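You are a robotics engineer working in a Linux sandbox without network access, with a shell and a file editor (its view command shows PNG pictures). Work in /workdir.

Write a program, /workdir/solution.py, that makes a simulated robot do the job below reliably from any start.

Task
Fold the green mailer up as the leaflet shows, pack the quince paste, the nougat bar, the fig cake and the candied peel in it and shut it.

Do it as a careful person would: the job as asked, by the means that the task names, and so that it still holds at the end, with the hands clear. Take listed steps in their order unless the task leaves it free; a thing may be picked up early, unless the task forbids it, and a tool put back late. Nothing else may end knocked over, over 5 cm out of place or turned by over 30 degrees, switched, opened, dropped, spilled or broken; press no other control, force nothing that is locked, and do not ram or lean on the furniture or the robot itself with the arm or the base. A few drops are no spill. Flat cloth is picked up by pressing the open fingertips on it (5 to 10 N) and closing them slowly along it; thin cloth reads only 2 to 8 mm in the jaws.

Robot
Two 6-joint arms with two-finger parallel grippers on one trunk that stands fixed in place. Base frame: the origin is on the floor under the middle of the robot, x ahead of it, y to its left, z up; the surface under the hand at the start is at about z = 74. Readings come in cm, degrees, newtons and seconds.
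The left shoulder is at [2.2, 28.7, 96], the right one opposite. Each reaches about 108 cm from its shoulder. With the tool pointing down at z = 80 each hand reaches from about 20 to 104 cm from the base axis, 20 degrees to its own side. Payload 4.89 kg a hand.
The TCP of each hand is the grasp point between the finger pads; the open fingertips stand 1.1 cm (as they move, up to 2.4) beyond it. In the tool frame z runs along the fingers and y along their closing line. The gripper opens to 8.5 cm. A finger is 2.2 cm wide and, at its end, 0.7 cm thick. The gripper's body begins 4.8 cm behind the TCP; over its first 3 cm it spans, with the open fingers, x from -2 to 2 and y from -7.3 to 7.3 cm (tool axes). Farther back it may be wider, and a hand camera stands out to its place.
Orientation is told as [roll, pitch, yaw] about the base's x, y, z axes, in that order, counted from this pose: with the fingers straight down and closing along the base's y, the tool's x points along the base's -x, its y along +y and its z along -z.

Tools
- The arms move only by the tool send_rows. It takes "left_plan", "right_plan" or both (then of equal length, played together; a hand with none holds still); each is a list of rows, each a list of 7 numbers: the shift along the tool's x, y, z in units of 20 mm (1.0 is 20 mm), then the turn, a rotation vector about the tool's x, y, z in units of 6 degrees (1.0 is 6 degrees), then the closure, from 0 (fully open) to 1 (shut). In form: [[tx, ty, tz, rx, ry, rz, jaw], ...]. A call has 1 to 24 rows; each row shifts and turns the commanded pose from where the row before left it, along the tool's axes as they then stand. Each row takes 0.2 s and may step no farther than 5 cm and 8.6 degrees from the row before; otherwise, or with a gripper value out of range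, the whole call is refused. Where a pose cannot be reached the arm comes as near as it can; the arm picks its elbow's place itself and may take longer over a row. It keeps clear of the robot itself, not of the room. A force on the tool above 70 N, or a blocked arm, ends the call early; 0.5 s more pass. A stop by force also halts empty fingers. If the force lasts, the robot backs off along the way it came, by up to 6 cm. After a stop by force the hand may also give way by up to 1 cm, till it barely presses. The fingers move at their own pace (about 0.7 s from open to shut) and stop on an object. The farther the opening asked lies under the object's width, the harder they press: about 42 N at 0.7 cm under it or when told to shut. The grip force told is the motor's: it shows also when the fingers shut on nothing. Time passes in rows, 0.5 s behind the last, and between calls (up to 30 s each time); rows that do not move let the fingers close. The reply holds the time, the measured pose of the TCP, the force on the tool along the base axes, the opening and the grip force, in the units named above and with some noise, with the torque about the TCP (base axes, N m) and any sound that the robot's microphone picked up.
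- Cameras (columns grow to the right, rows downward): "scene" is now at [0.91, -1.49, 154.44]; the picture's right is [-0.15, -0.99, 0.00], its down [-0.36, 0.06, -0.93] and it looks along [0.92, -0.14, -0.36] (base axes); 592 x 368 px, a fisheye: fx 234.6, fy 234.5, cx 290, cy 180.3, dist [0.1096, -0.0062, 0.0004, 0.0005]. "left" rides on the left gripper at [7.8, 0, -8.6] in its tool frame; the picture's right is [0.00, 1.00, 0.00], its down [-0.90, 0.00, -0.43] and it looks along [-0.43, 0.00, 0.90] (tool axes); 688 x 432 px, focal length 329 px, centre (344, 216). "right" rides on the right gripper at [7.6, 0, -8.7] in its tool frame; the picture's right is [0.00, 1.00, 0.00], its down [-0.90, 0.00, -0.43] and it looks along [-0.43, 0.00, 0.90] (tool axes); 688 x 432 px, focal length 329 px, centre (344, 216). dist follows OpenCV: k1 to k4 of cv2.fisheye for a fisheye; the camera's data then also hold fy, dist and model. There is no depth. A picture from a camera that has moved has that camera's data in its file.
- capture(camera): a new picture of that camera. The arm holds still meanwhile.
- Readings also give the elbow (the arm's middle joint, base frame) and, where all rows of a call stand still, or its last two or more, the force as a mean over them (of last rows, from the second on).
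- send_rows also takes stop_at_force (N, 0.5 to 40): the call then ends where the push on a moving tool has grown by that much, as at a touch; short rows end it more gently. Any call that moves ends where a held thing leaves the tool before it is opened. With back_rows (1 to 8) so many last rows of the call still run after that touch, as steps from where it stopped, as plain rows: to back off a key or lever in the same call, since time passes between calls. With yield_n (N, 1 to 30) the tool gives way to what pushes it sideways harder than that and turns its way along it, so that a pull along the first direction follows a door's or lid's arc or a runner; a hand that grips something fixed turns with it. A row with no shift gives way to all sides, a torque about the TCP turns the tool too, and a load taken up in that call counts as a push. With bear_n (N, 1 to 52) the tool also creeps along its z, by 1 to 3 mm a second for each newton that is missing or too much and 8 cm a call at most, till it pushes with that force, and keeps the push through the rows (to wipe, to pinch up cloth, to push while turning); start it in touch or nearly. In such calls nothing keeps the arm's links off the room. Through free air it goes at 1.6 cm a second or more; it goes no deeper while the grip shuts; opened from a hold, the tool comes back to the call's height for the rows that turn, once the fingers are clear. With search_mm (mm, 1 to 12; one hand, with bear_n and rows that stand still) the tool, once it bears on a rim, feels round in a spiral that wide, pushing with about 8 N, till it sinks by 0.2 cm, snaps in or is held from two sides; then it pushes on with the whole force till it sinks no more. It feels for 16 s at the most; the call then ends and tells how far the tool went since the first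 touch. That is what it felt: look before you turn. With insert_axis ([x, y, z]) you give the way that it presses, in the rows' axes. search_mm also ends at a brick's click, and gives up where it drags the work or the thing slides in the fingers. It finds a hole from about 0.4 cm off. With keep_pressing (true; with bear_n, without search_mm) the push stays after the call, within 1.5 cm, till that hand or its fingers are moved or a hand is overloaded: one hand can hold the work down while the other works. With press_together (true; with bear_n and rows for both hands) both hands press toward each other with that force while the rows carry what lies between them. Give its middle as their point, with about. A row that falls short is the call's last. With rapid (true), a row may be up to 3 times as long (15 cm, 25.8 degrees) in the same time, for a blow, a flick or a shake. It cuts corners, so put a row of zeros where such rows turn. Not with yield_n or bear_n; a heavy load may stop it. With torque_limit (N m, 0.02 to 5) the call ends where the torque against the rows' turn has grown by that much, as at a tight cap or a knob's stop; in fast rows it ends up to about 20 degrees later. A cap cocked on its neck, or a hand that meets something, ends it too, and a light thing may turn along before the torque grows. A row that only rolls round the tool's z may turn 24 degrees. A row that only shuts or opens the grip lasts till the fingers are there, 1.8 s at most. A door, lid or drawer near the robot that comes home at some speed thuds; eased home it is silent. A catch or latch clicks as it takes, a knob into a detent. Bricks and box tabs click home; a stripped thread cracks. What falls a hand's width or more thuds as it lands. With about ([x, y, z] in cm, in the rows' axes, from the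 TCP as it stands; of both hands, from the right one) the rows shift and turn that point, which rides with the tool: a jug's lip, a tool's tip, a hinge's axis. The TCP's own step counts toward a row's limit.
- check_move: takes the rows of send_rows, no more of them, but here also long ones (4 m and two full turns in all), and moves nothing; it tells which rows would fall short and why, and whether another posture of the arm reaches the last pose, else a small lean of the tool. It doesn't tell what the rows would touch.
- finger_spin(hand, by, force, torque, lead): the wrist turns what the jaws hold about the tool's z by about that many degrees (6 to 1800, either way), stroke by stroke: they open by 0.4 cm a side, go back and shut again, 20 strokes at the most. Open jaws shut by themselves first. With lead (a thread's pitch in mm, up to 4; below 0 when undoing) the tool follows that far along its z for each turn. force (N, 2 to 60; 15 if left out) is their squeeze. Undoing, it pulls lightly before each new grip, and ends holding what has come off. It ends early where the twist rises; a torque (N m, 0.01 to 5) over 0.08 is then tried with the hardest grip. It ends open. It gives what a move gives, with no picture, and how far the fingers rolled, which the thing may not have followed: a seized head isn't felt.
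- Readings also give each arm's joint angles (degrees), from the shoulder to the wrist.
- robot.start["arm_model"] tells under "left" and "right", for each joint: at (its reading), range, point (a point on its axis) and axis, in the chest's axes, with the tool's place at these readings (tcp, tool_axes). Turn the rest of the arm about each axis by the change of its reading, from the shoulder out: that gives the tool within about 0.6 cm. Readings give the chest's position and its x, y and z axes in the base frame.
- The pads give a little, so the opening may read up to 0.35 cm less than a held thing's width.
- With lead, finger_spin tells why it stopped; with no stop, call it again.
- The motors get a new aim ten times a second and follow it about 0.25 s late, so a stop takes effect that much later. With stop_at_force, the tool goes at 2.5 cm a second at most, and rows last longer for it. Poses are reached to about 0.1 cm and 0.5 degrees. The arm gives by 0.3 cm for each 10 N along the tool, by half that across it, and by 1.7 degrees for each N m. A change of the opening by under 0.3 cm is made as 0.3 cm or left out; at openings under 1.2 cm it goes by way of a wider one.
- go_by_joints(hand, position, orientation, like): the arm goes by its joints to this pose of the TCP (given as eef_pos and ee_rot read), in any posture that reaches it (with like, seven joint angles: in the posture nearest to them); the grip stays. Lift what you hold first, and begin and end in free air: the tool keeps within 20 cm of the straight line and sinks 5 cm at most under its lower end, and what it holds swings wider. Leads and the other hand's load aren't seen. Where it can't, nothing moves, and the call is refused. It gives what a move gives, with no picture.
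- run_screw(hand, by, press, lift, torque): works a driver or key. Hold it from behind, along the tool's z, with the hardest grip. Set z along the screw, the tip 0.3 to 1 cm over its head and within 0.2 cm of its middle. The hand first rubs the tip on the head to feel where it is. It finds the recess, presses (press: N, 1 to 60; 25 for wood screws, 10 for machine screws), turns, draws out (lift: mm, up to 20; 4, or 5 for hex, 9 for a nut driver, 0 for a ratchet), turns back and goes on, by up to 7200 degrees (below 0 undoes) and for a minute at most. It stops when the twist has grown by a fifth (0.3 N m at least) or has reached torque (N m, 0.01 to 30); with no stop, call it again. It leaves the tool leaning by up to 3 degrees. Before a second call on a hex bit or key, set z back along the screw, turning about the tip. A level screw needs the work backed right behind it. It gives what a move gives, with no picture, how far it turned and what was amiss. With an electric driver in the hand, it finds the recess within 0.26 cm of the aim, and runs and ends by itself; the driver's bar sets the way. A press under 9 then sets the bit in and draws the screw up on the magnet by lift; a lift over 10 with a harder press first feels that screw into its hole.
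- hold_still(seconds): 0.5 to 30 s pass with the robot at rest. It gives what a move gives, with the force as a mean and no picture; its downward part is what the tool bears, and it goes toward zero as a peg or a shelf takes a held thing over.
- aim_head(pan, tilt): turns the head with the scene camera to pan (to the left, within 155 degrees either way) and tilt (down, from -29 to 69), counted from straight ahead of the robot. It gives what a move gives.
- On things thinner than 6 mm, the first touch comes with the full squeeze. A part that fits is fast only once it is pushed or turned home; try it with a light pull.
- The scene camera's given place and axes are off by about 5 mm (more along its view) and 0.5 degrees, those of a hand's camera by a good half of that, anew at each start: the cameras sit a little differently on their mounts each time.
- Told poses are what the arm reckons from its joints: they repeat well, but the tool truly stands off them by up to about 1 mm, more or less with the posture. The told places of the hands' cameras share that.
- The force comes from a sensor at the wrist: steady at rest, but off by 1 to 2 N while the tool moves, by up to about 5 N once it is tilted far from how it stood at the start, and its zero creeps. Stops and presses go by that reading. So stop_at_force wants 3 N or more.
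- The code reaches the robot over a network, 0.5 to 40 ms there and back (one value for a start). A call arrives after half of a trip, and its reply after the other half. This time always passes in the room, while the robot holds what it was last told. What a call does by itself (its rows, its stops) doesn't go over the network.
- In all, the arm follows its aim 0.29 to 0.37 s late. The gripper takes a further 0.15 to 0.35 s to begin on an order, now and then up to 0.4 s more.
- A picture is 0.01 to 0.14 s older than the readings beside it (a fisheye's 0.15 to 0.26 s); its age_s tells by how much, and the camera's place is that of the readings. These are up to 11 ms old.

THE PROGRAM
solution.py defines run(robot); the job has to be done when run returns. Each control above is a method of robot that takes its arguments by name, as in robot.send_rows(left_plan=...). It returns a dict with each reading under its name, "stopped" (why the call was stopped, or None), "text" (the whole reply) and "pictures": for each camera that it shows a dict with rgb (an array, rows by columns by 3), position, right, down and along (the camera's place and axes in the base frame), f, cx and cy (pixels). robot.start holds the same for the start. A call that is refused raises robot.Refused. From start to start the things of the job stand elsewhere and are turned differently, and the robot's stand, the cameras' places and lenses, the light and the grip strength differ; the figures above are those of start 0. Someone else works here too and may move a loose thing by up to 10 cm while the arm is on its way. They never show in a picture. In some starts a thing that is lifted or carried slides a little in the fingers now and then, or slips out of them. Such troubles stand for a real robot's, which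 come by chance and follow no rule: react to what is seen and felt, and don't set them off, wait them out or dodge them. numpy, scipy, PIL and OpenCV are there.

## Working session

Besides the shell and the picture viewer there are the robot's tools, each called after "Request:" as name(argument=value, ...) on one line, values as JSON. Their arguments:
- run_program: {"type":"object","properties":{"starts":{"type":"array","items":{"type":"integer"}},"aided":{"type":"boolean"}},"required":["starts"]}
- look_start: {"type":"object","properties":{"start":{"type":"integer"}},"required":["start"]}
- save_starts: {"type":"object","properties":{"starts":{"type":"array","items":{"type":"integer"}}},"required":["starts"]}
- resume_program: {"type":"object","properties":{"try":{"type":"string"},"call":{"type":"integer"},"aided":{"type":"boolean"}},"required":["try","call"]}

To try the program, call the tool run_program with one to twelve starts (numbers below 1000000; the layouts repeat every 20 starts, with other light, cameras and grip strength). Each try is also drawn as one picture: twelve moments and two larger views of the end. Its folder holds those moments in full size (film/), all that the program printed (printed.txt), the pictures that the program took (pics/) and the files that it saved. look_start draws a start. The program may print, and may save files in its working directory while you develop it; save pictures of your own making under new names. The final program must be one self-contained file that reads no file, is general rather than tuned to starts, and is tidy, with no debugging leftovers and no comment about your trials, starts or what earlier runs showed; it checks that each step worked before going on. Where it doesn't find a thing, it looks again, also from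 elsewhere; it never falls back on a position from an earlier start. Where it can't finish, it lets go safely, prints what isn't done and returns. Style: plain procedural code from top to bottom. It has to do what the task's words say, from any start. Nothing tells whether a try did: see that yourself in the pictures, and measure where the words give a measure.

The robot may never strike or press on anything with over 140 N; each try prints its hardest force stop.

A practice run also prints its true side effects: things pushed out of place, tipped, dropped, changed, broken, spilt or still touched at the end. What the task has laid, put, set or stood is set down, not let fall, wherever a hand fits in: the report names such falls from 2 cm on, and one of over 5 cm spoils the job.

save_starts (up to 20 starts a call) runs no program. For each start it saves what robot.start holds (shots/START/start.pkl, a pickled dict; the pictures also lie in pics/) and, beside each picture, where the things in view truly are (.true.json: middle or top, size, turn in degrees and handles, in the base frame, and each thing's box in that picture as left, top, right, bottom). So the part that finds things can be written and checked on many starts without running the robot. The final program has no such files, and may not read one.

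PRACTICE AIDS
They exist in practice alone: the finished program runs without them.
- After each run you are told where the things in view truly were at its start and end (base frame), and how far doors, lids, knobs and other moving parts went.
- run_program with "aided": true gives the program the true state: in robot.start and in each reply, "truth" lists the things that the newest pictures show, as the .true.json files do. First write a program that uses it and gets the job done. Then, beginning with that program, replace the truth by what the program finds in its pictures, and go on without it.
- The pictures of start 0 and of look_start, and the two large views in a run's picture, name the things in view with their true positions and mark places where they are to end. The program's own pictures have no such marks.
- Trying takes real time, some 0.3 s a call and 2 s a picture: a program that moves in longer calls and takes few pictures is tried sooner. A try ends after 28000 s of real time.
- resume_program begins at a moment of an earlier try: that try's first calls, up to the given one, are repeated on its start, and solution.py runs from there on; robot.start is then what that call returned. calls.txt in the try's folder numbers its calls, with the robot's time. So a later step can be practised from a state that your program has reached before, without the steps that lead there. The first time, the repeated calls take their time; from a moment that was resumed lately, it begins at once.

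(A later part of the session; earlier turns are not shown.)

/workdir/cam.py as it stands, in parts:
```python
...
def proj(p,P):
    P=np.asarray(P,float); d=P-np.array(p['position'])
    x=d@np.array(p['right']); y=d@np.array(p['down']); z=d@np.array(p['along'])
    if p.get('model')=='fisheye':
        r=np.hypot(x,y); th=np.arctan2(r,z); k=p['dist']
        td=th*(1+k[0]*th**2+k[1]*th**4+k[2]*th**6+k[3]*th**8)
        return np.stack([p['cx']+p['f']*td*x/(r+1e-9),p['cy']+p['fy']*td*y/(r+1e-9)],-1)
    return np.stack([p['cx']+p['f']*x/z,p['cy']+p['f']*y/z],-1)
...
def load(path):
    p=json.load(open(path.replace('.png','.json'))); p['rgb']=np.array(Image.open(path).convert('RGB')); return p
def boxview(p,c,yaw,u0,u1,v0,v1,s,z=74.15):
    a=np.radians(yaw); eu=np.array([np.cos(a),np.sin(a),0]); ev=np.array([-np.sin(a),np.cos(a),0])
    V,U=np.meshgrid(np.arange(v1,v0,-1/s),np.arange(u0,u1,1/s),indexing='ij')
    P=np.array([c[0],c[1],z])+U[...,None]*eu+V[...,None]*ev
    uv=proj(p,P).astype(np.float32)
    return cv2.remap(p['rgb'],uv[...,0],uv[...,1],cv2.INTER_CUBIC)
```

```bash
cd /workdir && cat dry.py && cat d1.py && cat cam.py && cat mont.py && cat solution.py && ls runs | tail -5 && ls shots/0 shots/0/pics && cat shots/0/pics/*right*.json | head -60
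```

```text
import pickle,numpy as np,copy
from scipy.spatial.transform import Rotation as Rot
from scipy.spatial import cKDTree
R0=np.diag([-1.,1,-1])
ST=pickle.load(open('/workdir/shots/2/start.pkl','rb'))
IDX=[0,1,3,4,5,6]
class Arm:
    def __init__(s,h):
        m=ST['arm_model'][h]; s.h=h
        s.q0=np.array(m['at'])[IDX]; s.rng=np.array(m['range'])[IDX]
        s.pt=np.array(m['point'])[IDX]+[0,0,96]; s.ax=np.array(m['axis'])[IDX]; s.ax/=np.linalg.norm(s.ax,axis=1)[:,None]
        s.tcp=np.array(m['tcp'])+[0,0,96]; s.R=Rot.from_matrix(np.array(m['tool_axes']).T).as_matrix(); s.q=s.q0.copy()
    def fk(s,q):
        R=np.eye(3); t=np.zeros(3); P=[]; Ax=[]
        for i in range(6):
            P.append(R@s.pt[i]+t); Ax.append(R@s.ax[i])
            r=Rot.from_rotvec(Ax[-1]*np.radians(q[i]-s.q0[i])).as_matrix()
            R=r@R; t=r@(t-P[-1])+P[-1]
        return R@s.tcp+t,R@s.R,np.array(P),np.array(Ax)
    def ik(s,p,R):
        q=s.q.copy()
        for _ in range(40):
            p0,Ra,P,Ax=s.fk(q)
            e=np.r_[p-p0,30*Rot.from_matrix(R@Ra.T).as_rotvec()]
            if np.linalg.norm(e)<.02: break
            J=np.r_[np.cross(Ax,p0-P).T,30*Ax.T]
            d=np.degrees(J.T@np.linalg.solve(J@J.T+.5*np.eye(6),e))
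            q=np.clip(q+d*min(1,15/np.abs(d).max()),s.rng[:,0],s.rng[:,1])
        s.q=q; s.err=np.linalg.norm(e)
    def caps(s):
        p,R,P,Ax=s.fk(s.q); z=R[:,2]; w=p-24.2*z
        el=P[2]+Ax[2]*((P[1]-P[2])@Ax[2])
        u=(P[4]-P[3]); u/=np.linalg.norm(u); v=w-P[4]; v/=np.linalg.norm(v)
        return {'upper':(P[1],el,6),'elbow':(el,P[2],6.2),'fore':(P[2],P[3],4.5),'w1':(P[3]-u*2.5,P[4],4.2),'w2':(P[4]-v*2.5,w,4.2),'w3':(w-z*3,p-15*z,4.)}
def boxpts(c,h,d=.5):
    g=[np.linspace(-a,a,max(2,int(2*a/d)+1)) for a in h]
    P=np.stack(np.meshgrid(*g,indexing='ij'),-1).reshape(-1,3)
    return P[(np.abs(np.abs(P)-h)<1e-6).any(1)]+c
HC={}
def handpts(gap):
    k=round(gap*4)/4
    if k in HC: return HC[k]
    s=k/2; t=np.sqrt(5.75**2-(s-.57)**2)-3.32; P=[]; N=[]
    for d in np.arange(0,9.1,.4):
        o=np.interp(d,[0,.8,3.75,5.1,8.8],[s+.7,s+1.25,s+1.4,s+3.15,max(6.2,min(7.3,s+4.5))]); i=s if d<3.75 else np.interp(d,[3.75,7],[s,0])
        xw=np.interp(d,[0,3.75,4.2,7,7.5],[1.1,1.1,1.5,1.95,1.95])
        for sg in(-1,1):
            for y in np.linspace(i,o,max(2,int((o-i)/.6)+1)):
                for x in(-xw,0,xw): P.append([x,sg*y,t-d]); N.append('finger')
    for nm,c,h in(('body',[0,0,-7.5],[2,4.5,1.6]),('body',[0,0,-12],[3.75,3.9,3.2]),('cam',[8.1,0,-9.7],[1.7,1.5,1.6]),('cam',[5.5,0,-11.3],[1.8,.7,1]),('block',[-4.7,0,-10],[1.1,1.9,1.9])):
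        b=boxpts(np.array(c),np.array(h),.7); P+=list(b); N+=[nm]*len(b)
    HC[k]=np.array(P),np.array(N); return HC[k]
class Refused(Exception): pass
class Fake:
    Refused=Refused
    def __init__(s,verbose=True):
        s.arm={h:Arm(h) for h in('left','right')}; s.pose={h:list(s.arm[h].fk(s.arm[h].q)[:2]) for h in s.arm}
        s.gap={h:8.5 for h in s.arm}; s.t=0; s.reset(); s.start=s.reply(); s.obst=None
    def reset(s): s.w={}
    def note(s,k,v,info=''):
        if k not in s.w or v<s.w[k][0]: s.w[k]=(v,info)
    def report(s):
        o=' '.join(f'{k}={v:.1f}{"("+i+")" if i else ""}' for k,(v,i) in sorted(s.w.items())); s.reset(); return o
    def reply(s):
        r=dict(stopped=None,text='',clock=s.t,pictures={})
        for h in s.arm:
            p,R=s.pose[h]; r[h+'_eef_pos']=list(p); r[h+'_ee_rot']=list(Rot.from_matrix(R@R0).as_euler('xyz',degrees=True))
            r[h+'_finger_gap']=s.gap[h]; r[h+'_contact_force']=[0,0,0]; r[h+'_finger_force']=0; r[h+'_torque']=[0,0,0]
        return r
    def cloud(s,h):
        p,R=s.pose[h]; P,N=handpts(s.gap[h]); P=P@R.T+p; rad=np.zeros(len(P)); P=[P]; N=[N]; rad=[rad]
        for n,(a,b,r) in s.arm[h].caps().items():
            k=int(np.linalg.norm(b-a)/1.5)+2; P.append(np.linspace(a,b,k)); N.append([n]*k); rad.append([r]*k)
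        return np.concatenate(P),np.concatenate(N),np.concatenate(rad)
    def check(s):
        C={h:s.cloud(h) for h in s.arm}
        (P,N,r),(Q,M,t)=C['left'],C['right']
        for rr in np.unique(t):
            k=np.where(t==rr)[0]; d,i=cKDTree(Q[k]).query(P); d=d-r-rr; j=d.argmin(); s.note('gap',d[j],N[j]+'-'+M[k[i[j]]])
        for h,(P,N,r) in C.items():
            a=s.arm[h]; z=np.where((N!='finger')&(P[:,0]+r>getattr(s,'edge',0)),P[:,2]-r-74,99); j=z.argmin(); s.note('tab',z[j],h[0]+N[j])
            m=np.minimum(a.q-a.rng[:,0],a.rng[:,1]-a.q); s.note('lim',m.min(),h[0]+str(m.argmin()))
            s.note('sing',min(abs(a.q[4]),180-abs(a.q[4])),h[0])
            if a.err>.1: s.note('ERR',-a.err,h[0])
            if s.obst is not None:
                for nm,O in s.obst().items():
                    d,i=cKDTree(O).query(P); d=d-r; j=d.argmin(); s.note(nm+h[0],d[j],N[j])
    def send_rows(s,left_plan=None,right_plan=None,**kw):
        plans={h:p for h,p in(('left',left_plan),('right',right_plan)) if p}
        for i in range(len(next(iter(plans.values())))):
            for h,pl in plans.items():
                r=np.array(pl[i]); p,R=s.pose[h]
                assert np.linalg.norm(r[:3])*2<=5.001 and (np.linalg.norm(r[3:6])*6<=8.61 or np.abs(r[3:5]).max()<1e-6)
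                s.pose[h]=[p+R@r[:3]*2,R@Rot.from_rotvec(np.radians(r[3:6]*6)).as_matrix()]; s.gap[h]=8.5*(1-r[6]); s.arm[h].ik(*s.pose[h])
            s.t+=.2; s.check()
        s.t+=.5
        return s.reply()
    def hold_still(s,seconds): s.t+=seconds; return s.reply()
    def capture(s,camera): return dict(pictures={camera:None})
exec(open('lib0.py').read()); exec(open('ops.py').read())
import dry,sys
F=dry.Fake()
def show(t=''): print(t,F.report())
def log(*a): pass
def snap(*a): pass
def loc(): pass
x=float(sys.argv[1]); F.edge=x-8.2
init(F); setbox((x,float(sys.argv[2])),-90)
go(left=park(-1),right=park(1)); F.report()
exec(sys.argv[3])
import numpy as np, cv2
def ray(p,u,v):
    if p.get('model')=='fisheye':
        K=np.array([[p['f'],0,p['cx']],[0,p['fy'],p['cy']],[0,0,1.]])
        q=cv2.fisheye.undistortPoints(np.array([[[u,v]]],float),K,np.array(p['dist'],float))[0,0]
    else: q=((u-p['cx'])/p['f'],(v-p['cy'])/p['f'])
    d=np.array(p['along'])+q[0]*np.array(p['right'])+q[1]*np.array(p['down'])
    return d/np.linalg.norm(d)
def onplane(p,u,v,z=74.):
    d=ray(p,u,v); o=np.array(p['position']); return o+d*(z-o[2])/d[2]
def proj(p,P):
    P=np.asarray(P,float); d=P-np.array(p['position'])
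    x=d@np.array(p['right']); y=d@np.array(p['down']); z=d@np.array(p['along'])
    if p.get('model')=='fisheye':
        r=np.hypot(x,y); th=np.arctan2(r,z); k=p['dist']
        td=th*(1+k[0]*th**2+k[1]*th**4+k[2]*th**6+k[3]*th**8)
        return np.stack([p['cx']+p['f']*td*x/(r+1e-9),p['cy']+p['fy']*td*y/(r+1e-9)],-1)
    return np.stack([p['cx']+p['f']*x/z,p['cy']+p['f']*y/z],-1)
def topview(p,x0,x1,y0,y1,s,z=74.):
    xs=np.arange(x1,x0,-1/s); ys=np.arange(y1,y0,-1/s)
    X,Y=np.meshgrid(xs,ys,indexing='ij')
    uv=proj(p,np.stack([X,Y,np.full_like(X,z)],-1)).astype(np.float32)
    return cv2.remap(p['rgb'],uv[...,0],uv[...,1],cv2.INTER_CUBIC)
import json
from PIL import Image
def load(path):
    p=json.load(open(path.replace('.png','.json'))); p['rgb']=np.array(Image.open(path).convert('RGB')); return p
def boxview(p,c,yaw,u0,u1,v0,v1,s,z=74.15):
    a=np.radians(yaw); eu=np.array([np.cos(a),np.sin(a),0]); ev=np.array([-np.sin(a),np.cos(a),0])
    V,U=np.meshgrid(np.arange(v1,v0,-1/s),np.arange(u0,u1,1/s),indexing='ij')
    P=np.array([c[0],c[1],z])+U[...,None]*eu+V[...,None]*ev
    uv=proj(p,P).astype(np.float32)
    return cv2.remap(p['rgb'],uv[...,0],uv[...,1],cv2.INTER_CUBIC)
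import sys,glob,os
from PIL import Image,ImageDraw
d=sorted(glob.glob('/workdir/runs/*'))[-1]
args=sys.argv[1:]
if args and args[0].startswith('r='): d=sorted(glob.glob('/workdir/runs/'+args.pop(0)[2:]+'*'))[-1]
cols=2; sc=1.
while args and '=' in args[0]:
    k,v=args.pop(0).split('=')
    if k=='c': cols=int(v)
    if k=='s': sc=float(v)
fs=[f for f in sorted(glob.glob(d+'/pics/*.png')) if not os.path.basename(f).startswith('000')]
print(d,[os.path.basename(f)[:-4] for f in fs][-40:])
if args: fs=[f for a in args for f in (fs[int(a):] if a.startswith('-') else fs) if a.startswith('-') or a in os.path.basename(f)]
w,h=int(688*sc),int(432*sc)
M=Image.new('RGB',(w*cols,h*((len(fs)+cols-1)//cols)))
for i,f in enumerate(fs):
    im=Image.open(f).convert('RGB')
    if 'scene' not in f: im=im.rotate(180).resize((w,h),Image.LANCZOS)
    else:
        import cam,numpy as np
        p=cam.load(f)
        c=cam.proj(p,[float(os.environ.get('CX',58)),float(os.environ.get('CY',-4)),78]); im=im.crop((c[0]-100,c[1]-63,c[0]+100,c[1]+63)).resize((w,h),Image.LANCZOS)
    ImageDraw.Draw(im).text((4,4),os.path.basename(f),fill='yellow')
    M.paste(im,((i%cols)*w,(i//cols)*h))
M.save('/workdir/pics/a.png')
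exec(open('/workdir/lib0.py').read()); exec(open('/workdir/ops.py').read())
def run(robot):
    init(robot); S['left'][2]=1.; setbox((56.1,-7.9),-89); S['right']=cradle(68,111); snap(); show('start')
    home()
036_start2
037_start2
038_start2
039_start2
040_start2
shots/0:
pics
start.pkl

shots/0/pics:
000_left.json
000_left.png
000_left.true.json
000_right.json
000_right.png
000_right.true.json
000_scene.json
000_scene.png
000_scene.true.json
{"position": [49.4, -31.24, 111.72], "right": [-0.0012, 1.0, -0.002], "down": [0.9031, 0.002, 0.4296], "along": [0.4296, -0.0012, -0.9031], "f": 328.9, "cx": 344.0, "cy": 216.0, "age_s": 0.021}{"time_s": 0.0, "things": [{"name": "green mailer", "centre": [77.8, -14.6, 74.1], "size": [19.6, 11.3, 0.3], "yaw": -36.0, "tilt": 0, "foot_top_z": [74.0, 74.3], "box": [387, 208, 546, 341]}, {"name": "quince paste", "centre": [95.0, 26.0, 74.9], "size": [6.2, 4.0, 1.8], "yaw": 106.0, "tilt": 0, "foot_top_z": [74.0, 75.8], "box": [674, 358, 688, 385]}, {"name": "green mailer inside", "top": [78.0, -14.3, 74.3], "size": [15.2, 8.6], "yaw": -36.0}, {"name": "nougat bar", "centre": [67.8, 10.9, 74.8], "size": [7.0, 3.4, 1.7], "yaw": -150.0, "tilt": 0, "foot_top_z": [74.0, 75.7], "box": [657, 187, 688, 247]}, {"name": "fig cake", "centre": [65.6, -35.8, 74.9], "size": [5.6, 4.2, 1.8], "yaw": 165.0, "tilt": 0, "foot_top_z": [74.0, 75.8], "box": [285, 179, 329, 232]}, {"name": "candied peel", "centre": [99.5, -34.9, 74.8], "size": [6.4, 3.8, 1.7], "yaw": 132.0, "tilt": 0, "foot_top_z": [74.0, 75.7], "box": [302, 372, 345, 408]}, {"name": "green mailer left front ear", "centre": [63.2, -14.3, 74.1], "handles": [[61.8, -12.8, 74.1]], "moves": "turns", "axis": [0.59, 0.81, 0.0], "pivot": [65.0, -15.9, 74.1], "now": -0.0, "shut_open": [90.0, 0.0], "box":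 [453, 159, 513, 209]}, {"name": "green mailer front wall", "centre": [72.7, -21.4, 74.1], "moves": "turns", "axis": [-0.81, 0.59, 0.0], "pivot": [74.4, -19.1, 74.1], "now": 0.0, "shut_open": [90.0, 0.0], "box": [357, 184, 485, 306]}, {"name": "green mailer left inner wall", "centre": [62.4, -3.2, 74.1], "handles": [[60.7, -2.0, 74.1]], "moves": "turns", "axis": [0.59, 0.81, 0.0], "pivot": [64.7, -4.9, 74.1], "now": 0.0, "shut_open": [90.0, 0.0], "box": [529, 132, 623, 217]}, {"name": "green mailer left wall top", "centre": [64.9, -5.1, 74.1], "moves": "turns", "axis": [0.59, 0.81, 0.0], "pivot": [65.2, -5.3, 74.1], "now": 0.0, "shut_open": [90.0, 0.0], "box": [525, 168, 585, 221]}, {"name": "green mailer right front ear", "centre": [82.5, -28.5, 74.1], "handles": [[84.3, -29.3, 74.1]], "moves": "turns", "axis": [-0.59, -0.81, 0.0], "pivot": [80.3, -27.2, 74.1], "now": -0.0, "shut_open": [90.0, 0.0], "box": [346, 288, 387, 326]}, {"name": "green mailer left outer wall", "centre": [67.5, -7.0, 74.1], "moves": "turns", "axis": [0.59, 0.81, 0.0], "pivot": [69.9, -8.8, 74.1], "now": -0.0, "shut_open": [90.0, 0.0], "box": [487, 171, 583, 253]}, {"name": "green mailer left back ear", "centre": [73.1, -0.7, 74.1], "handles": [[71.3, 0.1, 74.1]], "moves": "turns", "axis": [0.59, 0.81, 0.0], "pivot": [75.3, -2.0, 74.1], "now": 0.0, "shut_open": [90.0, 0.0], "box": [546, 229, 595, 275]}, {"name": "green mailer left lid wing", "centre": [79.2, 5.5, 74.1], "handles": [[78.3, 7.7, 74.1]], "moves": "turns", "axis": [0.59, 0.81, 0.0], "pivot": [80.7, 4.1, 74.1], "now": 0.0, "shut_open": [90.0, 0.0], "box": [568, 271, 633, 312]}, {"name": "green mailer right outer wall", "centre": [88.1, -22.1, 74.1], "moves": "turns", "axis": [-0.59, -0.81, 0.0], "pivot": [85.7, -20.4, 74.1], "now": -0.0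, "shut_open": [90.0, 0.0], "box": [362, 307, 444, 363]}, {"name": "green mailer right wall top", "centre": [90.7, -24.1, 74.1], "moves": "turns", "axis": [-0.59, -0.81, 0.0], "pivot": [90.4, -23.9, 74.1], "now": 0.0, "shut_open": [90.0, 0.0], "box": [362, 333, 417, 364]}]}
```

```bash
cd /workdir && cat summ.py && python3 summ.py
```

```text
import json,pickle,numpy as np
for s in range(20):
    th={}
    for c in ['scene','left','right']:
        for t in json.load(open(f'shots/{s}/pics/000_{c}.true.json'))['things']:
            th[t['name']]=t
    st=pickle.load(open(f'shots/{s}/start.pkl','rb'))
    m=th['green mailer']
    print(s,'mailer',m['centre'],m['size'],m['yaw'],'inside',th.get('green mailer inside',{}).get('size'),'L',st['left_eef_pos'],'R',st['right_eef_pos'],st['head pan, tilt'], st['chest position'])
    for n,t in th.items():
        if not n.startswith('green mailer'):
            print('    ',n,t.get('centre'),t.get('size'),t.get('yaw'))
0 mailer [77.8, -14.6, 74.1] [19.6, 11.3, 0.3] -36.0 inside [15.2, 8.6] L [54.13, 14.41, 105.35] R [57.08, -31.23, 102.99] [-8.9, 21.3] [0.0, -0.01, 96.0]
     quince paste [95.0, 26.0, 74.9] [6.2, 4.0, 1.8] 106.0
     nougat bar [67.8, 10.9, 74.8] [7.0, 3.4, 1.7] -150.0
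     fig cake [65.6, -35.8, 74.9] [5.6, 4.2, 1.8] 165.0
     candied peel [99.5, -34.9, 74.8] [6.4, 3.8, 1.7] 132.0
1 mailer [67.0, -7.7, 74.1] [19.6, 11.3, 0.3] -78.0 inside [15.2, 8.6] L [53.05, 18.07, 98.28] R [53.16, -32.41, 98.71] [-1.3, 56.4] [-0.0, 0.01, 96.01]
     quince paste [69.3, 25.6, 74.9] [6.2, 4.0, 1.8] 55.0
     nougat bar [80.3, 18.1, 74.8] [7.0, 3.4, 1.7] 112.0
     fig cake [87.9, -33.1, 74.9] [5.6, 4.2, 1.8] 2.0
     candied peel [76.6, -56.7, 74.8] [6.4, 3.8, 1.7] -39.0
2 mailer [66.0, -10.1, 74.1] [19.6, 11.3, 0.3] -91.0 inside [15.2, 8.6] L [64.15, 8.58, 97.46] R [57.74, -38.34, 104.36] [-3.6, 51.0] [0.01, 0.01, 96.01]
     quince paste [71.8, 21.7, 74.9] [6.2, 4.0, 1.8] 14.0
     nougat bar [87.4, 9.5, 74.8] [7.0, 3.4, 1.7] -157.0
     fig cake [55.8, -45.0, 74.9] [5.6, 4.2, 1.8] -163.0
     candied peel [66.6, -39.1, 74.8] [6.4, 3.8, 1.7] -16.0
3 mailer [70.7, -9.6, 74.1] [19.6, 11.3, 0.3] -99.0 inside [15.2, 8.6] L [58.69, 11.75, 100.06] R [54.57, -27.92, 103.08] [0.9, 47.4] [0.01, 0.01, 96.0]
     quince paste [75.2, 21.0, 74.9] [6.2, 4.0, 1.8] 39.0
     nougat bar [63.7, 29.5, 74.8] [7.0, 3.4, 1.7] -138.0
     fig cake [59.0, -34.9, 74.9] [5.6, 4.2, 1.8] -1.0
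     candied peel [71.8, -39.5, 74.8] [6.4, 3.8, 1.7] 150.0
4 mailer [54.4, -8.0, 74.1] [19.6, 11.3, 0.3] -87.0 inside [15.2, 8.6] L [54.43, 13.28, 102.27] R [54.56, -27.72, 103.75] [1.6, 47.2] [-0.01, 0.0, 96.0]
     quince paste [74.0, 30.1, 74.9] [6.2, 4.0, 1.8] -173.0
     nougat bar [69.8, 16.0, 74.8] [7.0, 3.4, 1.7] 44.0
     fig cake [83.1, -26.7, 74.9] [5.6, 4.2, 1.8] 17.0
     candied peel [55.7, -36.5, 74.8] [6.4, 3.8, 1.7] 34.0
5 mailer [57.8, -10.8, 74.1] [19.6, 11.3, 0.3] -82.0 inside [15.2, 8.6] L [53.84, 15.62, 108.08] R [65.08, -40.68, 100.43] [-12.8, 56.7] [0.01, 0.0, 95.99]
     quince paste [76.1, 16.1, 74.9] [6.2, 4.0, 1.8] -89.0
     nougat bar [64.8, 33.1, 74.8] [7.0, 3.4, 1.7] -113.0
     fig cake [74.1, -36.9, 74.9] [5.6, 4.2, 1.8] -157.0
     candied peel [75.7, -26.2, 74.8] [6.4, 3.8, 1.7] -18.0
6 mailer [57.0, 0.5, 74.1] [19.6, 11.3, 0.3] -111.0 inside [15.2, 8.6] L [57.58, 32.52, 105.29] R [54.15, -26.17, 103.41] [-1.0, 44.9] [0.0, -0.0, 96.01]
     quince paste [62.9, 36.0, 74.9] [6.2, 4.0, 1.8] 55.0
     nougat bar [87.6, 29.7, 74.8] [7.0, 3.4, 1.7] -152.0
     fig cake [49.9, -27.2, 74.9] [5.6, 4.2, 1.8] -69.0
     candied peel [68.0, -28.1, 74.8] [6.4, 3.8, 1.7] -7.0
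7 mailer [76.9, 11.0, 74.1] [19.6, 11.3, 0.3] -165.0 inside [15.2, 8.6] L [68.33, 30.31, 103.24] R [57.3, -20.74, 105.41] [-0.8, 56.1] [-0.0, 0.01, 95.98]
     quince paste [62.3, 34.4, 74.9] [6.2, 4.0, 1.8] 3.0
     nougat bar [74.3, 40.1, 74.8] [7.0, 3.4, 1.7] -25.0
     fig cake [68.5, -37.6, 74.9] [5.6, 4.2, 1.8] -32.0
     candied peel [74.1, -22.9, 74.8] [6.4, 3.8, 1.7] 88.0
8 mailer [62.8, 10.3, 74.1] [19.6, 11.3, 0.3] -115.0 inside [15.2, 8.6] L [62.56, 32.87, 105.78] R [64.34, -25.61, 103.55] [3.2, 46.0] [-0.0, -0.0, 96.0]
     quince paste [82.5, 41.5, 74.9] [6.2, 4.0, 1.8] 51.0
     nougat bar [88.8, 21.8, 74.8] [7.0, 3.4, 1.7] 49.0
     fig cake [59.5, -25.9, 74.9] [5.6, 4.2, 1.8] -89.0
     candied peel [78.1, -14.7, 74.8] [6.4, 3.8, 1.7] 59.0
9 mailer [71.4, 10.8, 74.1] [19.6, 11.3, 0.3] -35.0 inside [15.2, 8.6] L [62.97, 36.45, 106.58] R [61.72, -15.01, 105.37] [25.9, 38.8] [0.01, 0.01, 96.0]
     quince paste [69.4, 40.1, 74.9] [6.2, 4.0, 1.8] -168.0
     nougat bar [78.6, 47.9, 74.8] [7.0, 3.4, 1.7] 165.0
     fig cake [60.2, -17.9, 74.9] [5.6, 4.2, 1.8] -171.0
     candied peel [88.0, -13.4, 74.8] [6.4, 3.8, 1.7] 122.0
10 mailer [65.8, 8.8, 74.1] [19.6, 11.3, 0.3] -96.0 inside [15.2, 8.6] L [64.26, 31.58, 101.98] R [52.21, -20.6, 106.23] [11.8, 46.9] [-0.0, 0.01, 95.99]
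     quince paste [62.2, 42.5, 74.9] [6.2, 4.0, 1.8] 165.0
     nougat bar [83.1, 28.2, 74.8] [7.0, 3.4, 1.7] 66.0
     fig cake [56.4, -20.1, 74.9] [5.6, 4.2, 1.8] -91.0
     candied peel [61.3, -30.5, 74.8] [6.4, 3.8, 1.7] 104.0
11 mailer [74.6, -6.2, 74.1] [19.6, 11.3, 0.3] 96.0 inside [15.2, 8.6] L [57.59, 18.21, 98.12] R [54.34, -29.73, 99.42] [-11.2, 42.8] [-0.01, 0.01, 96.01]
     quince paste [88.6, 13.8, 74.9] [6.2, 4.0, 1.8] -25.0
     nougat bar [75.2, 23.8, 74.8] [7.0, 3.4, 1.7] -43.0
     fig cake [66.4, -48.5, 74.9] [5.6, 4.2, 1.8] -53.0
     candied peel [88.5, -32.6, 74.8] [6.4, 3.8, 1.7] 165.0
12 mailer [76.7, 18.1, 74.1] [19.6, 11.3, 0.3] -147.0 inside [15.2, 8.6] L [65.63, 36.03, 99.76] R [59.48, -10.1, 100.48] [18.6, 61.6] [-0.0, 0.0, 96.0]
     quince paste [83.4, 51.2, 74.9] [6.2, 4.0, 1.8] 43.0
     nougat bar [73.6, 40.9, 74.8] [7.0, 3.4, 1.7] 13.0
     fig cake [73.3, -20.4, 74.9] [5.6, 4.2, 1.8] 114.0
     candied peel [86.3, -22.6, 74.8] [6.4, 3.8, 1.7] 138.0
13 mailer [68.5, 16.2, 74.1] [19.6, 11.3, 0.3] -58.0 inside [15.2, 8.6] L [57.39, 33.62, 101.29] R [55.26, -9.36, 104.02] [11.9, 44.6] [0.01, 0.01, 95.99]
     quince paste [55.1, 39.9, 74.9] [6.2, 4.0, 1.8] 74.0
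     nougat bar [83.2, 48.9, 74.8] [7.0, 3.4, 1.7] -63.0
     fig cake [72.0, -30.1, 74.9] [5.6, 4.2, 1.8] -157.0
     candied peel [78.3, -14.8, 74.8] [6.4, 3.8, 1.7] -150.0
14 mailer [64.2, -10.2, 74.1] [19.6, 11.3, 0.3] -93.0 inside [15.2, 8.6] L [55.27, 9.25, 104.77] R [65.79, -37.58, 97.43] [-20.2, 28.0] [-0.01, -0.01, 96.0]
     quince paste [66.2, 20.6, 74.9] [6.2, 4.0, 1.8] -5.0
     nougat bar [76.9, 26.8, 74.8] [7.0, 3.4, 1.7] 32.0
     fig cake [56.8, -40.3, 74.9] [5.6, 4.2, 1.8] -58.0
     candied peel [70.7, -44.6, 74.8] [6.4, 3.8, 1.7] -123.0
15 mailer [71.8, 0.0, 74.1] [19.6, 11.3, 0.3] -57.0 inside [15.2, 8.6] L [55.4, 21.97, 108.1] R [70.14, -36.39, 102.12] [-0.8, 45.3] [0.01, 0.01, 96.0]
     quince paste [68.9, 29.0, 74.9] [6.2, 4.0, 1.8] -139.0
     nougat bar [69.7, 39.7, 74.8] [7.0, 3.4, 1.7] -100.0
     fig cake [64.8, -45.4, 74.9] [5.6, 4.2, 1.8] 106.0
     candied peel [84.6, -31.3, 74.8] [6.4, 3.8, 1.7] -165.0
16 mailer [79.8, -8.4, 74.1] [19.6, 11.3, 0.3] 167.0 inside [15.2, 8.6] L [54.42, 13.35, 105.22] R [63.27, -43.95, 97.4] [5.3, 57.3] [0.0, -0.0, 96.02]
     quince paste [71.3, 32.0, 74.9] [6.2, 4.0, 1.8] 125.0
     nougat bar [73.3, 23.3, 74.8] [7.0, 3.4, 1.7] 149.0
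     fig cake [62.3, -36.9, 74.9] [5.6, 4.2, 1.8] -118.0
     candied peel [76.1, -50.3, 74.8] [6.4, 3.8, 1.7] 119.0
17 mailer [65.8, 1.5, 74.1] [19.6, 11.3, 0.3] -97.0 inside [15.2, 8.6] L [61.29, 31.1, 99.51] R [66.21, -30.84, 105.11] [2.2, 27.6] [-0.01, 0.0, 96.01]
     quince paste [69.8, 31.8, 74.9] [6.2, 4.0, 1.8] -17.0
     nougat bar [82.8, 23.3, 74.8] [7.0, 3.4, 1.7] 165.0
     fig cake [82.9, -23.8, 74.9] [5.6, 4.2, 1.8] 22.0
     candied peel [77.2, -33.3, 74.8] [6.4, 3.8, 1.7] -23.0
18 mailer [61.4, -8.2, 74.1] [19.6, 11.3, 0.3] -180.0 inside [15.2, 8.6] L [58.02, 20.28, 107.52] R [57.21, -33.14, 104.65] [-11.9, 56.9] [-0.0, -0.0, 96.0]
     quince paste [49.0, 22.9, 74.9] [6.2, 4.0, 1.8] 37.0
     nougat bar [58.2, 40.0, 74.8] [7.0, 3.4, 1.7] 167.0
     fig cake [50.8, -47.0, 74.9] [5.6, 4.2, 1.8] 58.0
     candied peel [43.0, -31.4, 74.8] [6.4, 3.8, 1.7] 87.0
19 mailer [67.2, 22.2, 74.1] [19.6, 11.3, 0.3] 142.0 inside [15.2, 8.6] L [54.77, 36.36, 101.59] R [61.76, -15.23, 104.21] [33.6, 68.8] [-0.0, -0.0, 96.01]
     quince paste [89.5, 30.9, 74.9] [6.2, 4.0, 1.8] -73.0
     nougat bar [65.6, 46.9, 74.8] [7.0, 3.4, 1.7] 180.0
     fig cake [54.4, -9.6, 74.9] [5.6, 4.2, 1.8] -68.0
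     candied peel [57.5, -18.4, 74.8] [6.4, 3.8, 1.7] 75.0
```

View /workdir/pics/tops.png

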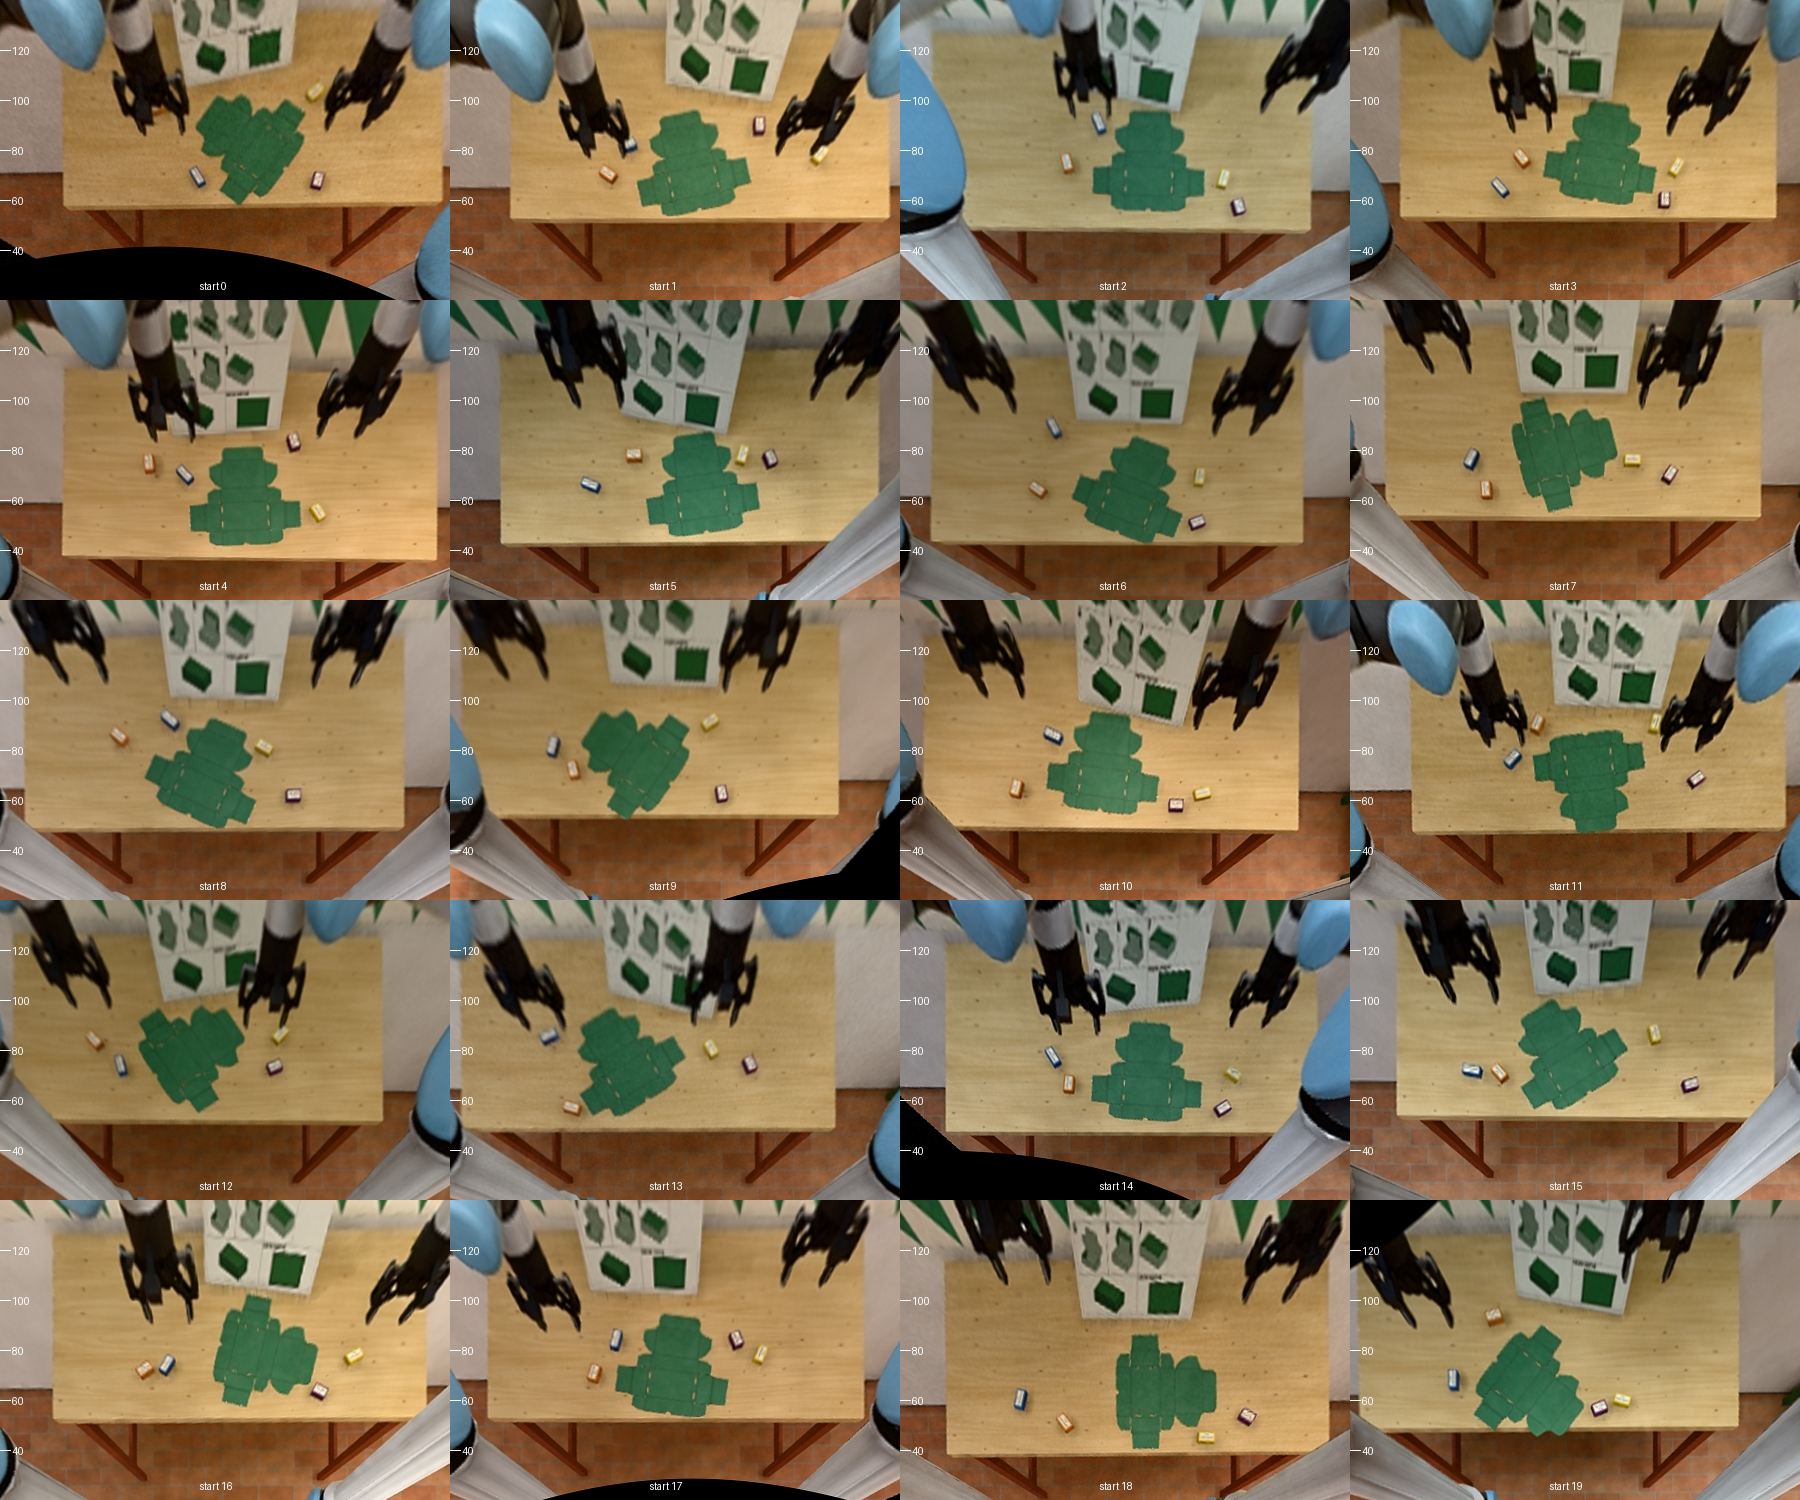

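```bash
cd /workdir && cat > m2.py <<'E'
import sys
from PIL import Image,ImageDraw
fs=sys.argv[2:]; cols=int(sys.argv[1])
M=Image.new('RGB',(688*cols,432*((len(fs)+cols-1)//cols)))
for i,f in enumerate(fs):
    im=Image.open(f).convert('RGB').rotate(180); ImageDraw.Draw(im).text((4,4),f,fill='yellow'); M.paste(im,((i%cols)*688,(i//cols)*432))
M.save('pics/a.png')
E
python3 m2.py 2 shots/{0,6,18}/pics/000_{left,right}.png; ls runs/040_start2 runs/040_start2/pics | head -30
```

```text
runs/040_start2:
calls.txt
film
film.png
pics
printed.txt
solution.py

runs/040_start2/pics:
291_scene.json
291_scene.png
293_scene.json
293_scene.png
295_scene.json
295_scene.png
296_right.json
296_right.png
298_scene.json
298_scene.png
300_scene.json
300_scene.png
302_scene.json
302_scene.png
304_scene.json
304_scene.png
306_scene.json
306_scene.png
309_scene.json
309_scene.png
311_scene.json
```

View /workdir/pics/a.png

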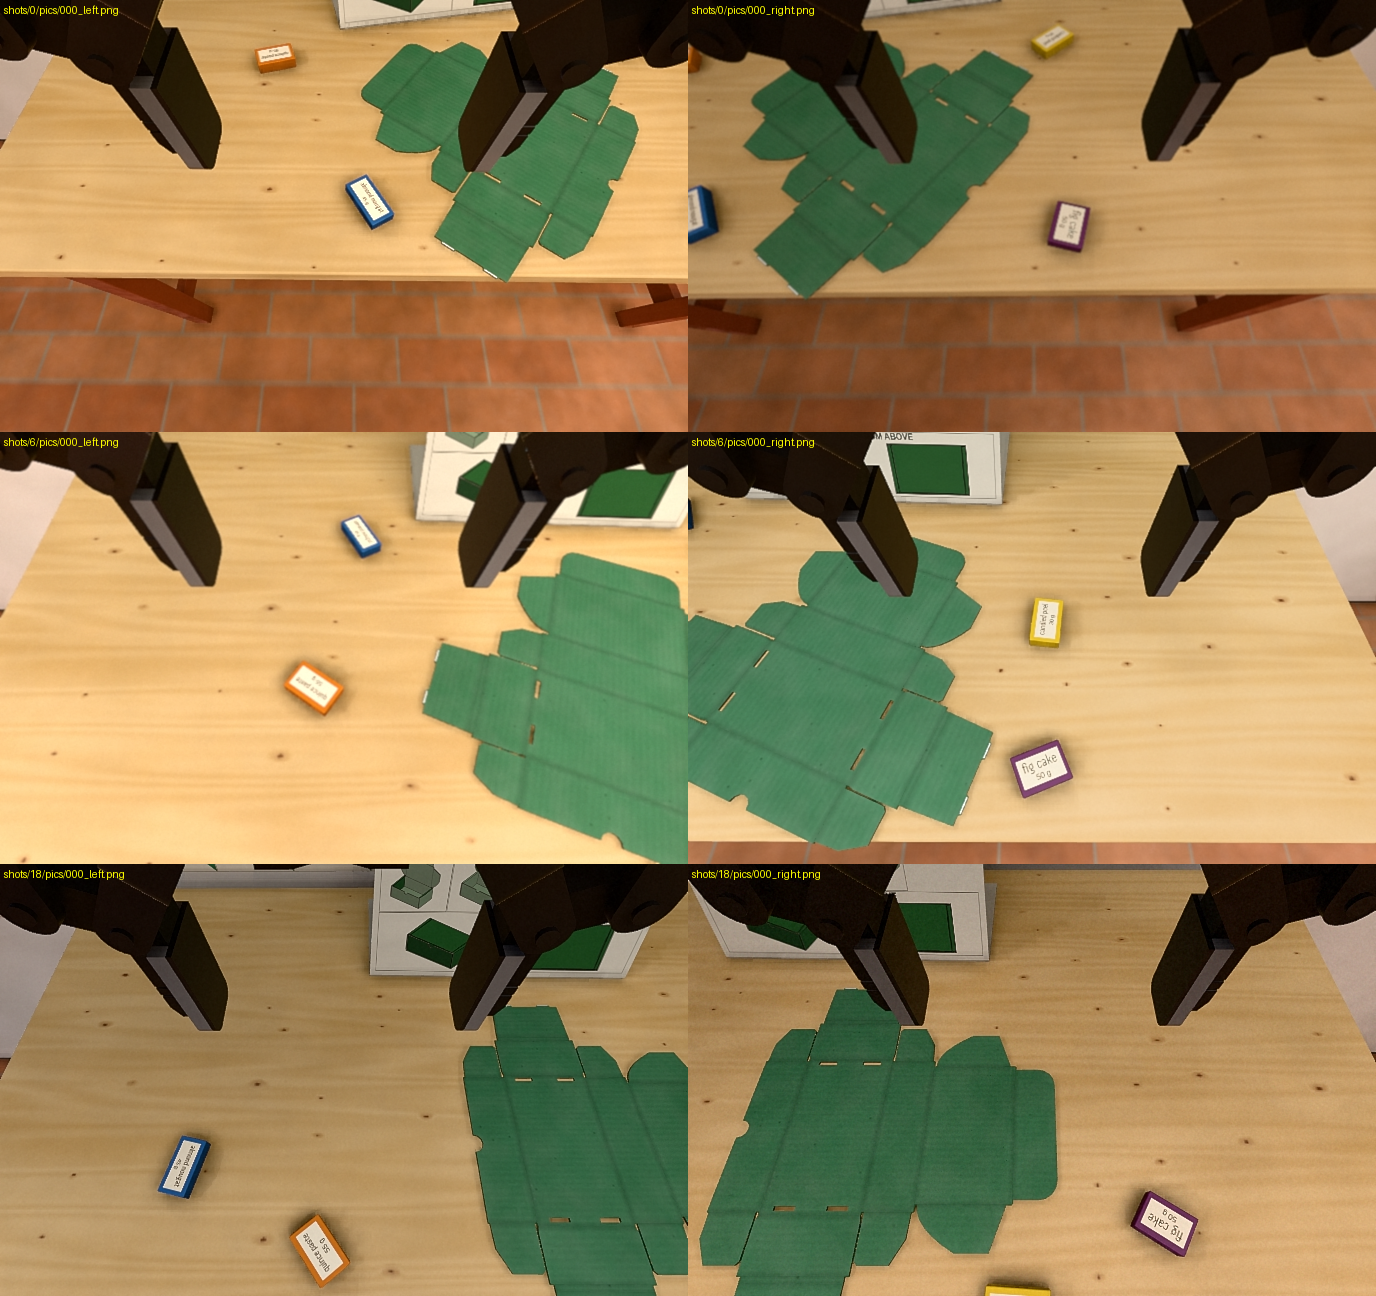

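```bash
cd /workdir && cat > c1.py <<'E'
import cam,json,numpy as np,cv2,glob
np.set_printoptions(precision=2,suppress=True,linewidth=200)
res={}
tiles=[]
for s in range(20):
  for h in('left','right'):
    p=cam.load(f'shots/{s}/pics/000_{h}.png'); T=json.load(open(f'shots/{s}/pics/000_{h}.true.json'))['things']
    for t in T:
        if t['name'].startswith('green') or 'size' not in t: continue
        L,Wd,H=t['size']
        if L>8: continue
        c=cam.proj(p,[*t['centre'][:2],74+H])
        if not(40<c[0]<650 and 40<c[1]<400): continue
        v=cam.boxview(p,t['centre'],t['yaw'],-5,5,-4,4,12,74+H)
        if np.median(v[36:60,40:80])<100 or (v.max(2)<45).mean()>.05: continue
        tiles.append(v)
        lab=np.percentile(v[38:58,40:80].reshape(-1,3),75,axis=0)
        hw=int(Wd*6-3); ring=np.median(np.r_[v[48-hw,40:80],v[48+hw,40:80]],0)
        tab=np.median(np.r_[v[0],v[-1]],0)
        res.setdefault(t['name'],[]).append(np.r_[lab,ring,tab])
for n,a in res.items():
    a=np.array(a); print(n,len(a))
    hsv=lambda x:cv2.cvtColor(x[None].astype(np.float32)/255,cv2.COLOR_RGB2HSV)[0]
    for k,nm in enumerate(('label','ring','table')):
        x=a[:,3*k:3*k+3]; print('  ',nm,'hsv',hsv(x).min(0),hsv(x).max(0),'b/r',(x[:,2]/x[:,0]).min().round(2),(x[:,2]/x[:,0]).max().round(2))
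    x=a[:,3:6]/a[:,0:3]*255; print('   ring/label',hsv(x).min(0),hsv(x).max(0))
    x=a[:,6:9]/a[:,0:3]*255; print('   table/label',hsv(x).min(0),hsv(x).max(0))
tiles=tiles[:60]
from PIL import Image
Image.fromarray(np.vstack([np.hstack(tiles[i:i+10]) for i in range(0,len(tiles)//10*10,10)])).save('pics/a.png')
E
python3 c1.py
```

```text
quince paste 16
   label hsv [34.    0.06  0.67] [80.    0.24  1.  ] b/r 0.76 0.96
   ring hsv [27.36  0.29  0.54] [36.41  0.91  0.96] b/r 0.09 0.71
   table hsv [33.4  0.4  0.5] [40.91  0.55  0.95] b/r 0.45 0.6
   ring/label [27.85  0.2   0.72] [35.4   0.88  0.96]
   table/label [29.98  0.34  0.74] [38.64  0.45  0.95]
nougat bar 18
   label hsv [33.68  0.05  0.7 ] [80.    0.24  1.  ] b/r 0.76 0.96
   ring hsv [27.14  0.06  0.38] [219.73   0.78   0.81] b/r 0.7 4.49
   table hsv [33.86  0.37  0.55] [41.22  0.54  0.9 ] b/r 0.46 0.63
   ring/label [33.85  0.01  0.57] [342.59   0.8    0.86]
   table/label [30.75  0.34  0.77] [39.05  0.45  0.93]
fig cake 19
   label hsv [31.87  0.04  0.75] [75.    0.21  1.  ] b/r 0.79 0.96
   ring hsv [27.13  0.19  0.29] [351.94   0.65   0.66] b/r 0.61 0.96
   table hsv [32.5   0.34  0.61] [41.78  0.52  0.98] b/r 0.48 0.66
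   ring/label [17.56  0.15  0.31] [336.27   0.64   0.75]
   table/label [34.14  0.29  0.78] [38.19  0.42  0.98]
candied peel 19
   label hsv [32.9   0.04  0.71] [83.23  0.24  1.  ] b/r 0.76 0.97
   ring hsv [39.37  0.38  0.57] [52.17  0.87  0.98] b/r 0.12 0.62
   table hsv [32.31  0.36  0.56] [41.36  0.57  0.98] b/r 0.43 0.64
   ring/label [45.43  0.35  0.63] [52.34  0.86  0.98]
   table/label [33.92  0.32  0.75] [39.17  0.45  0.98]
```

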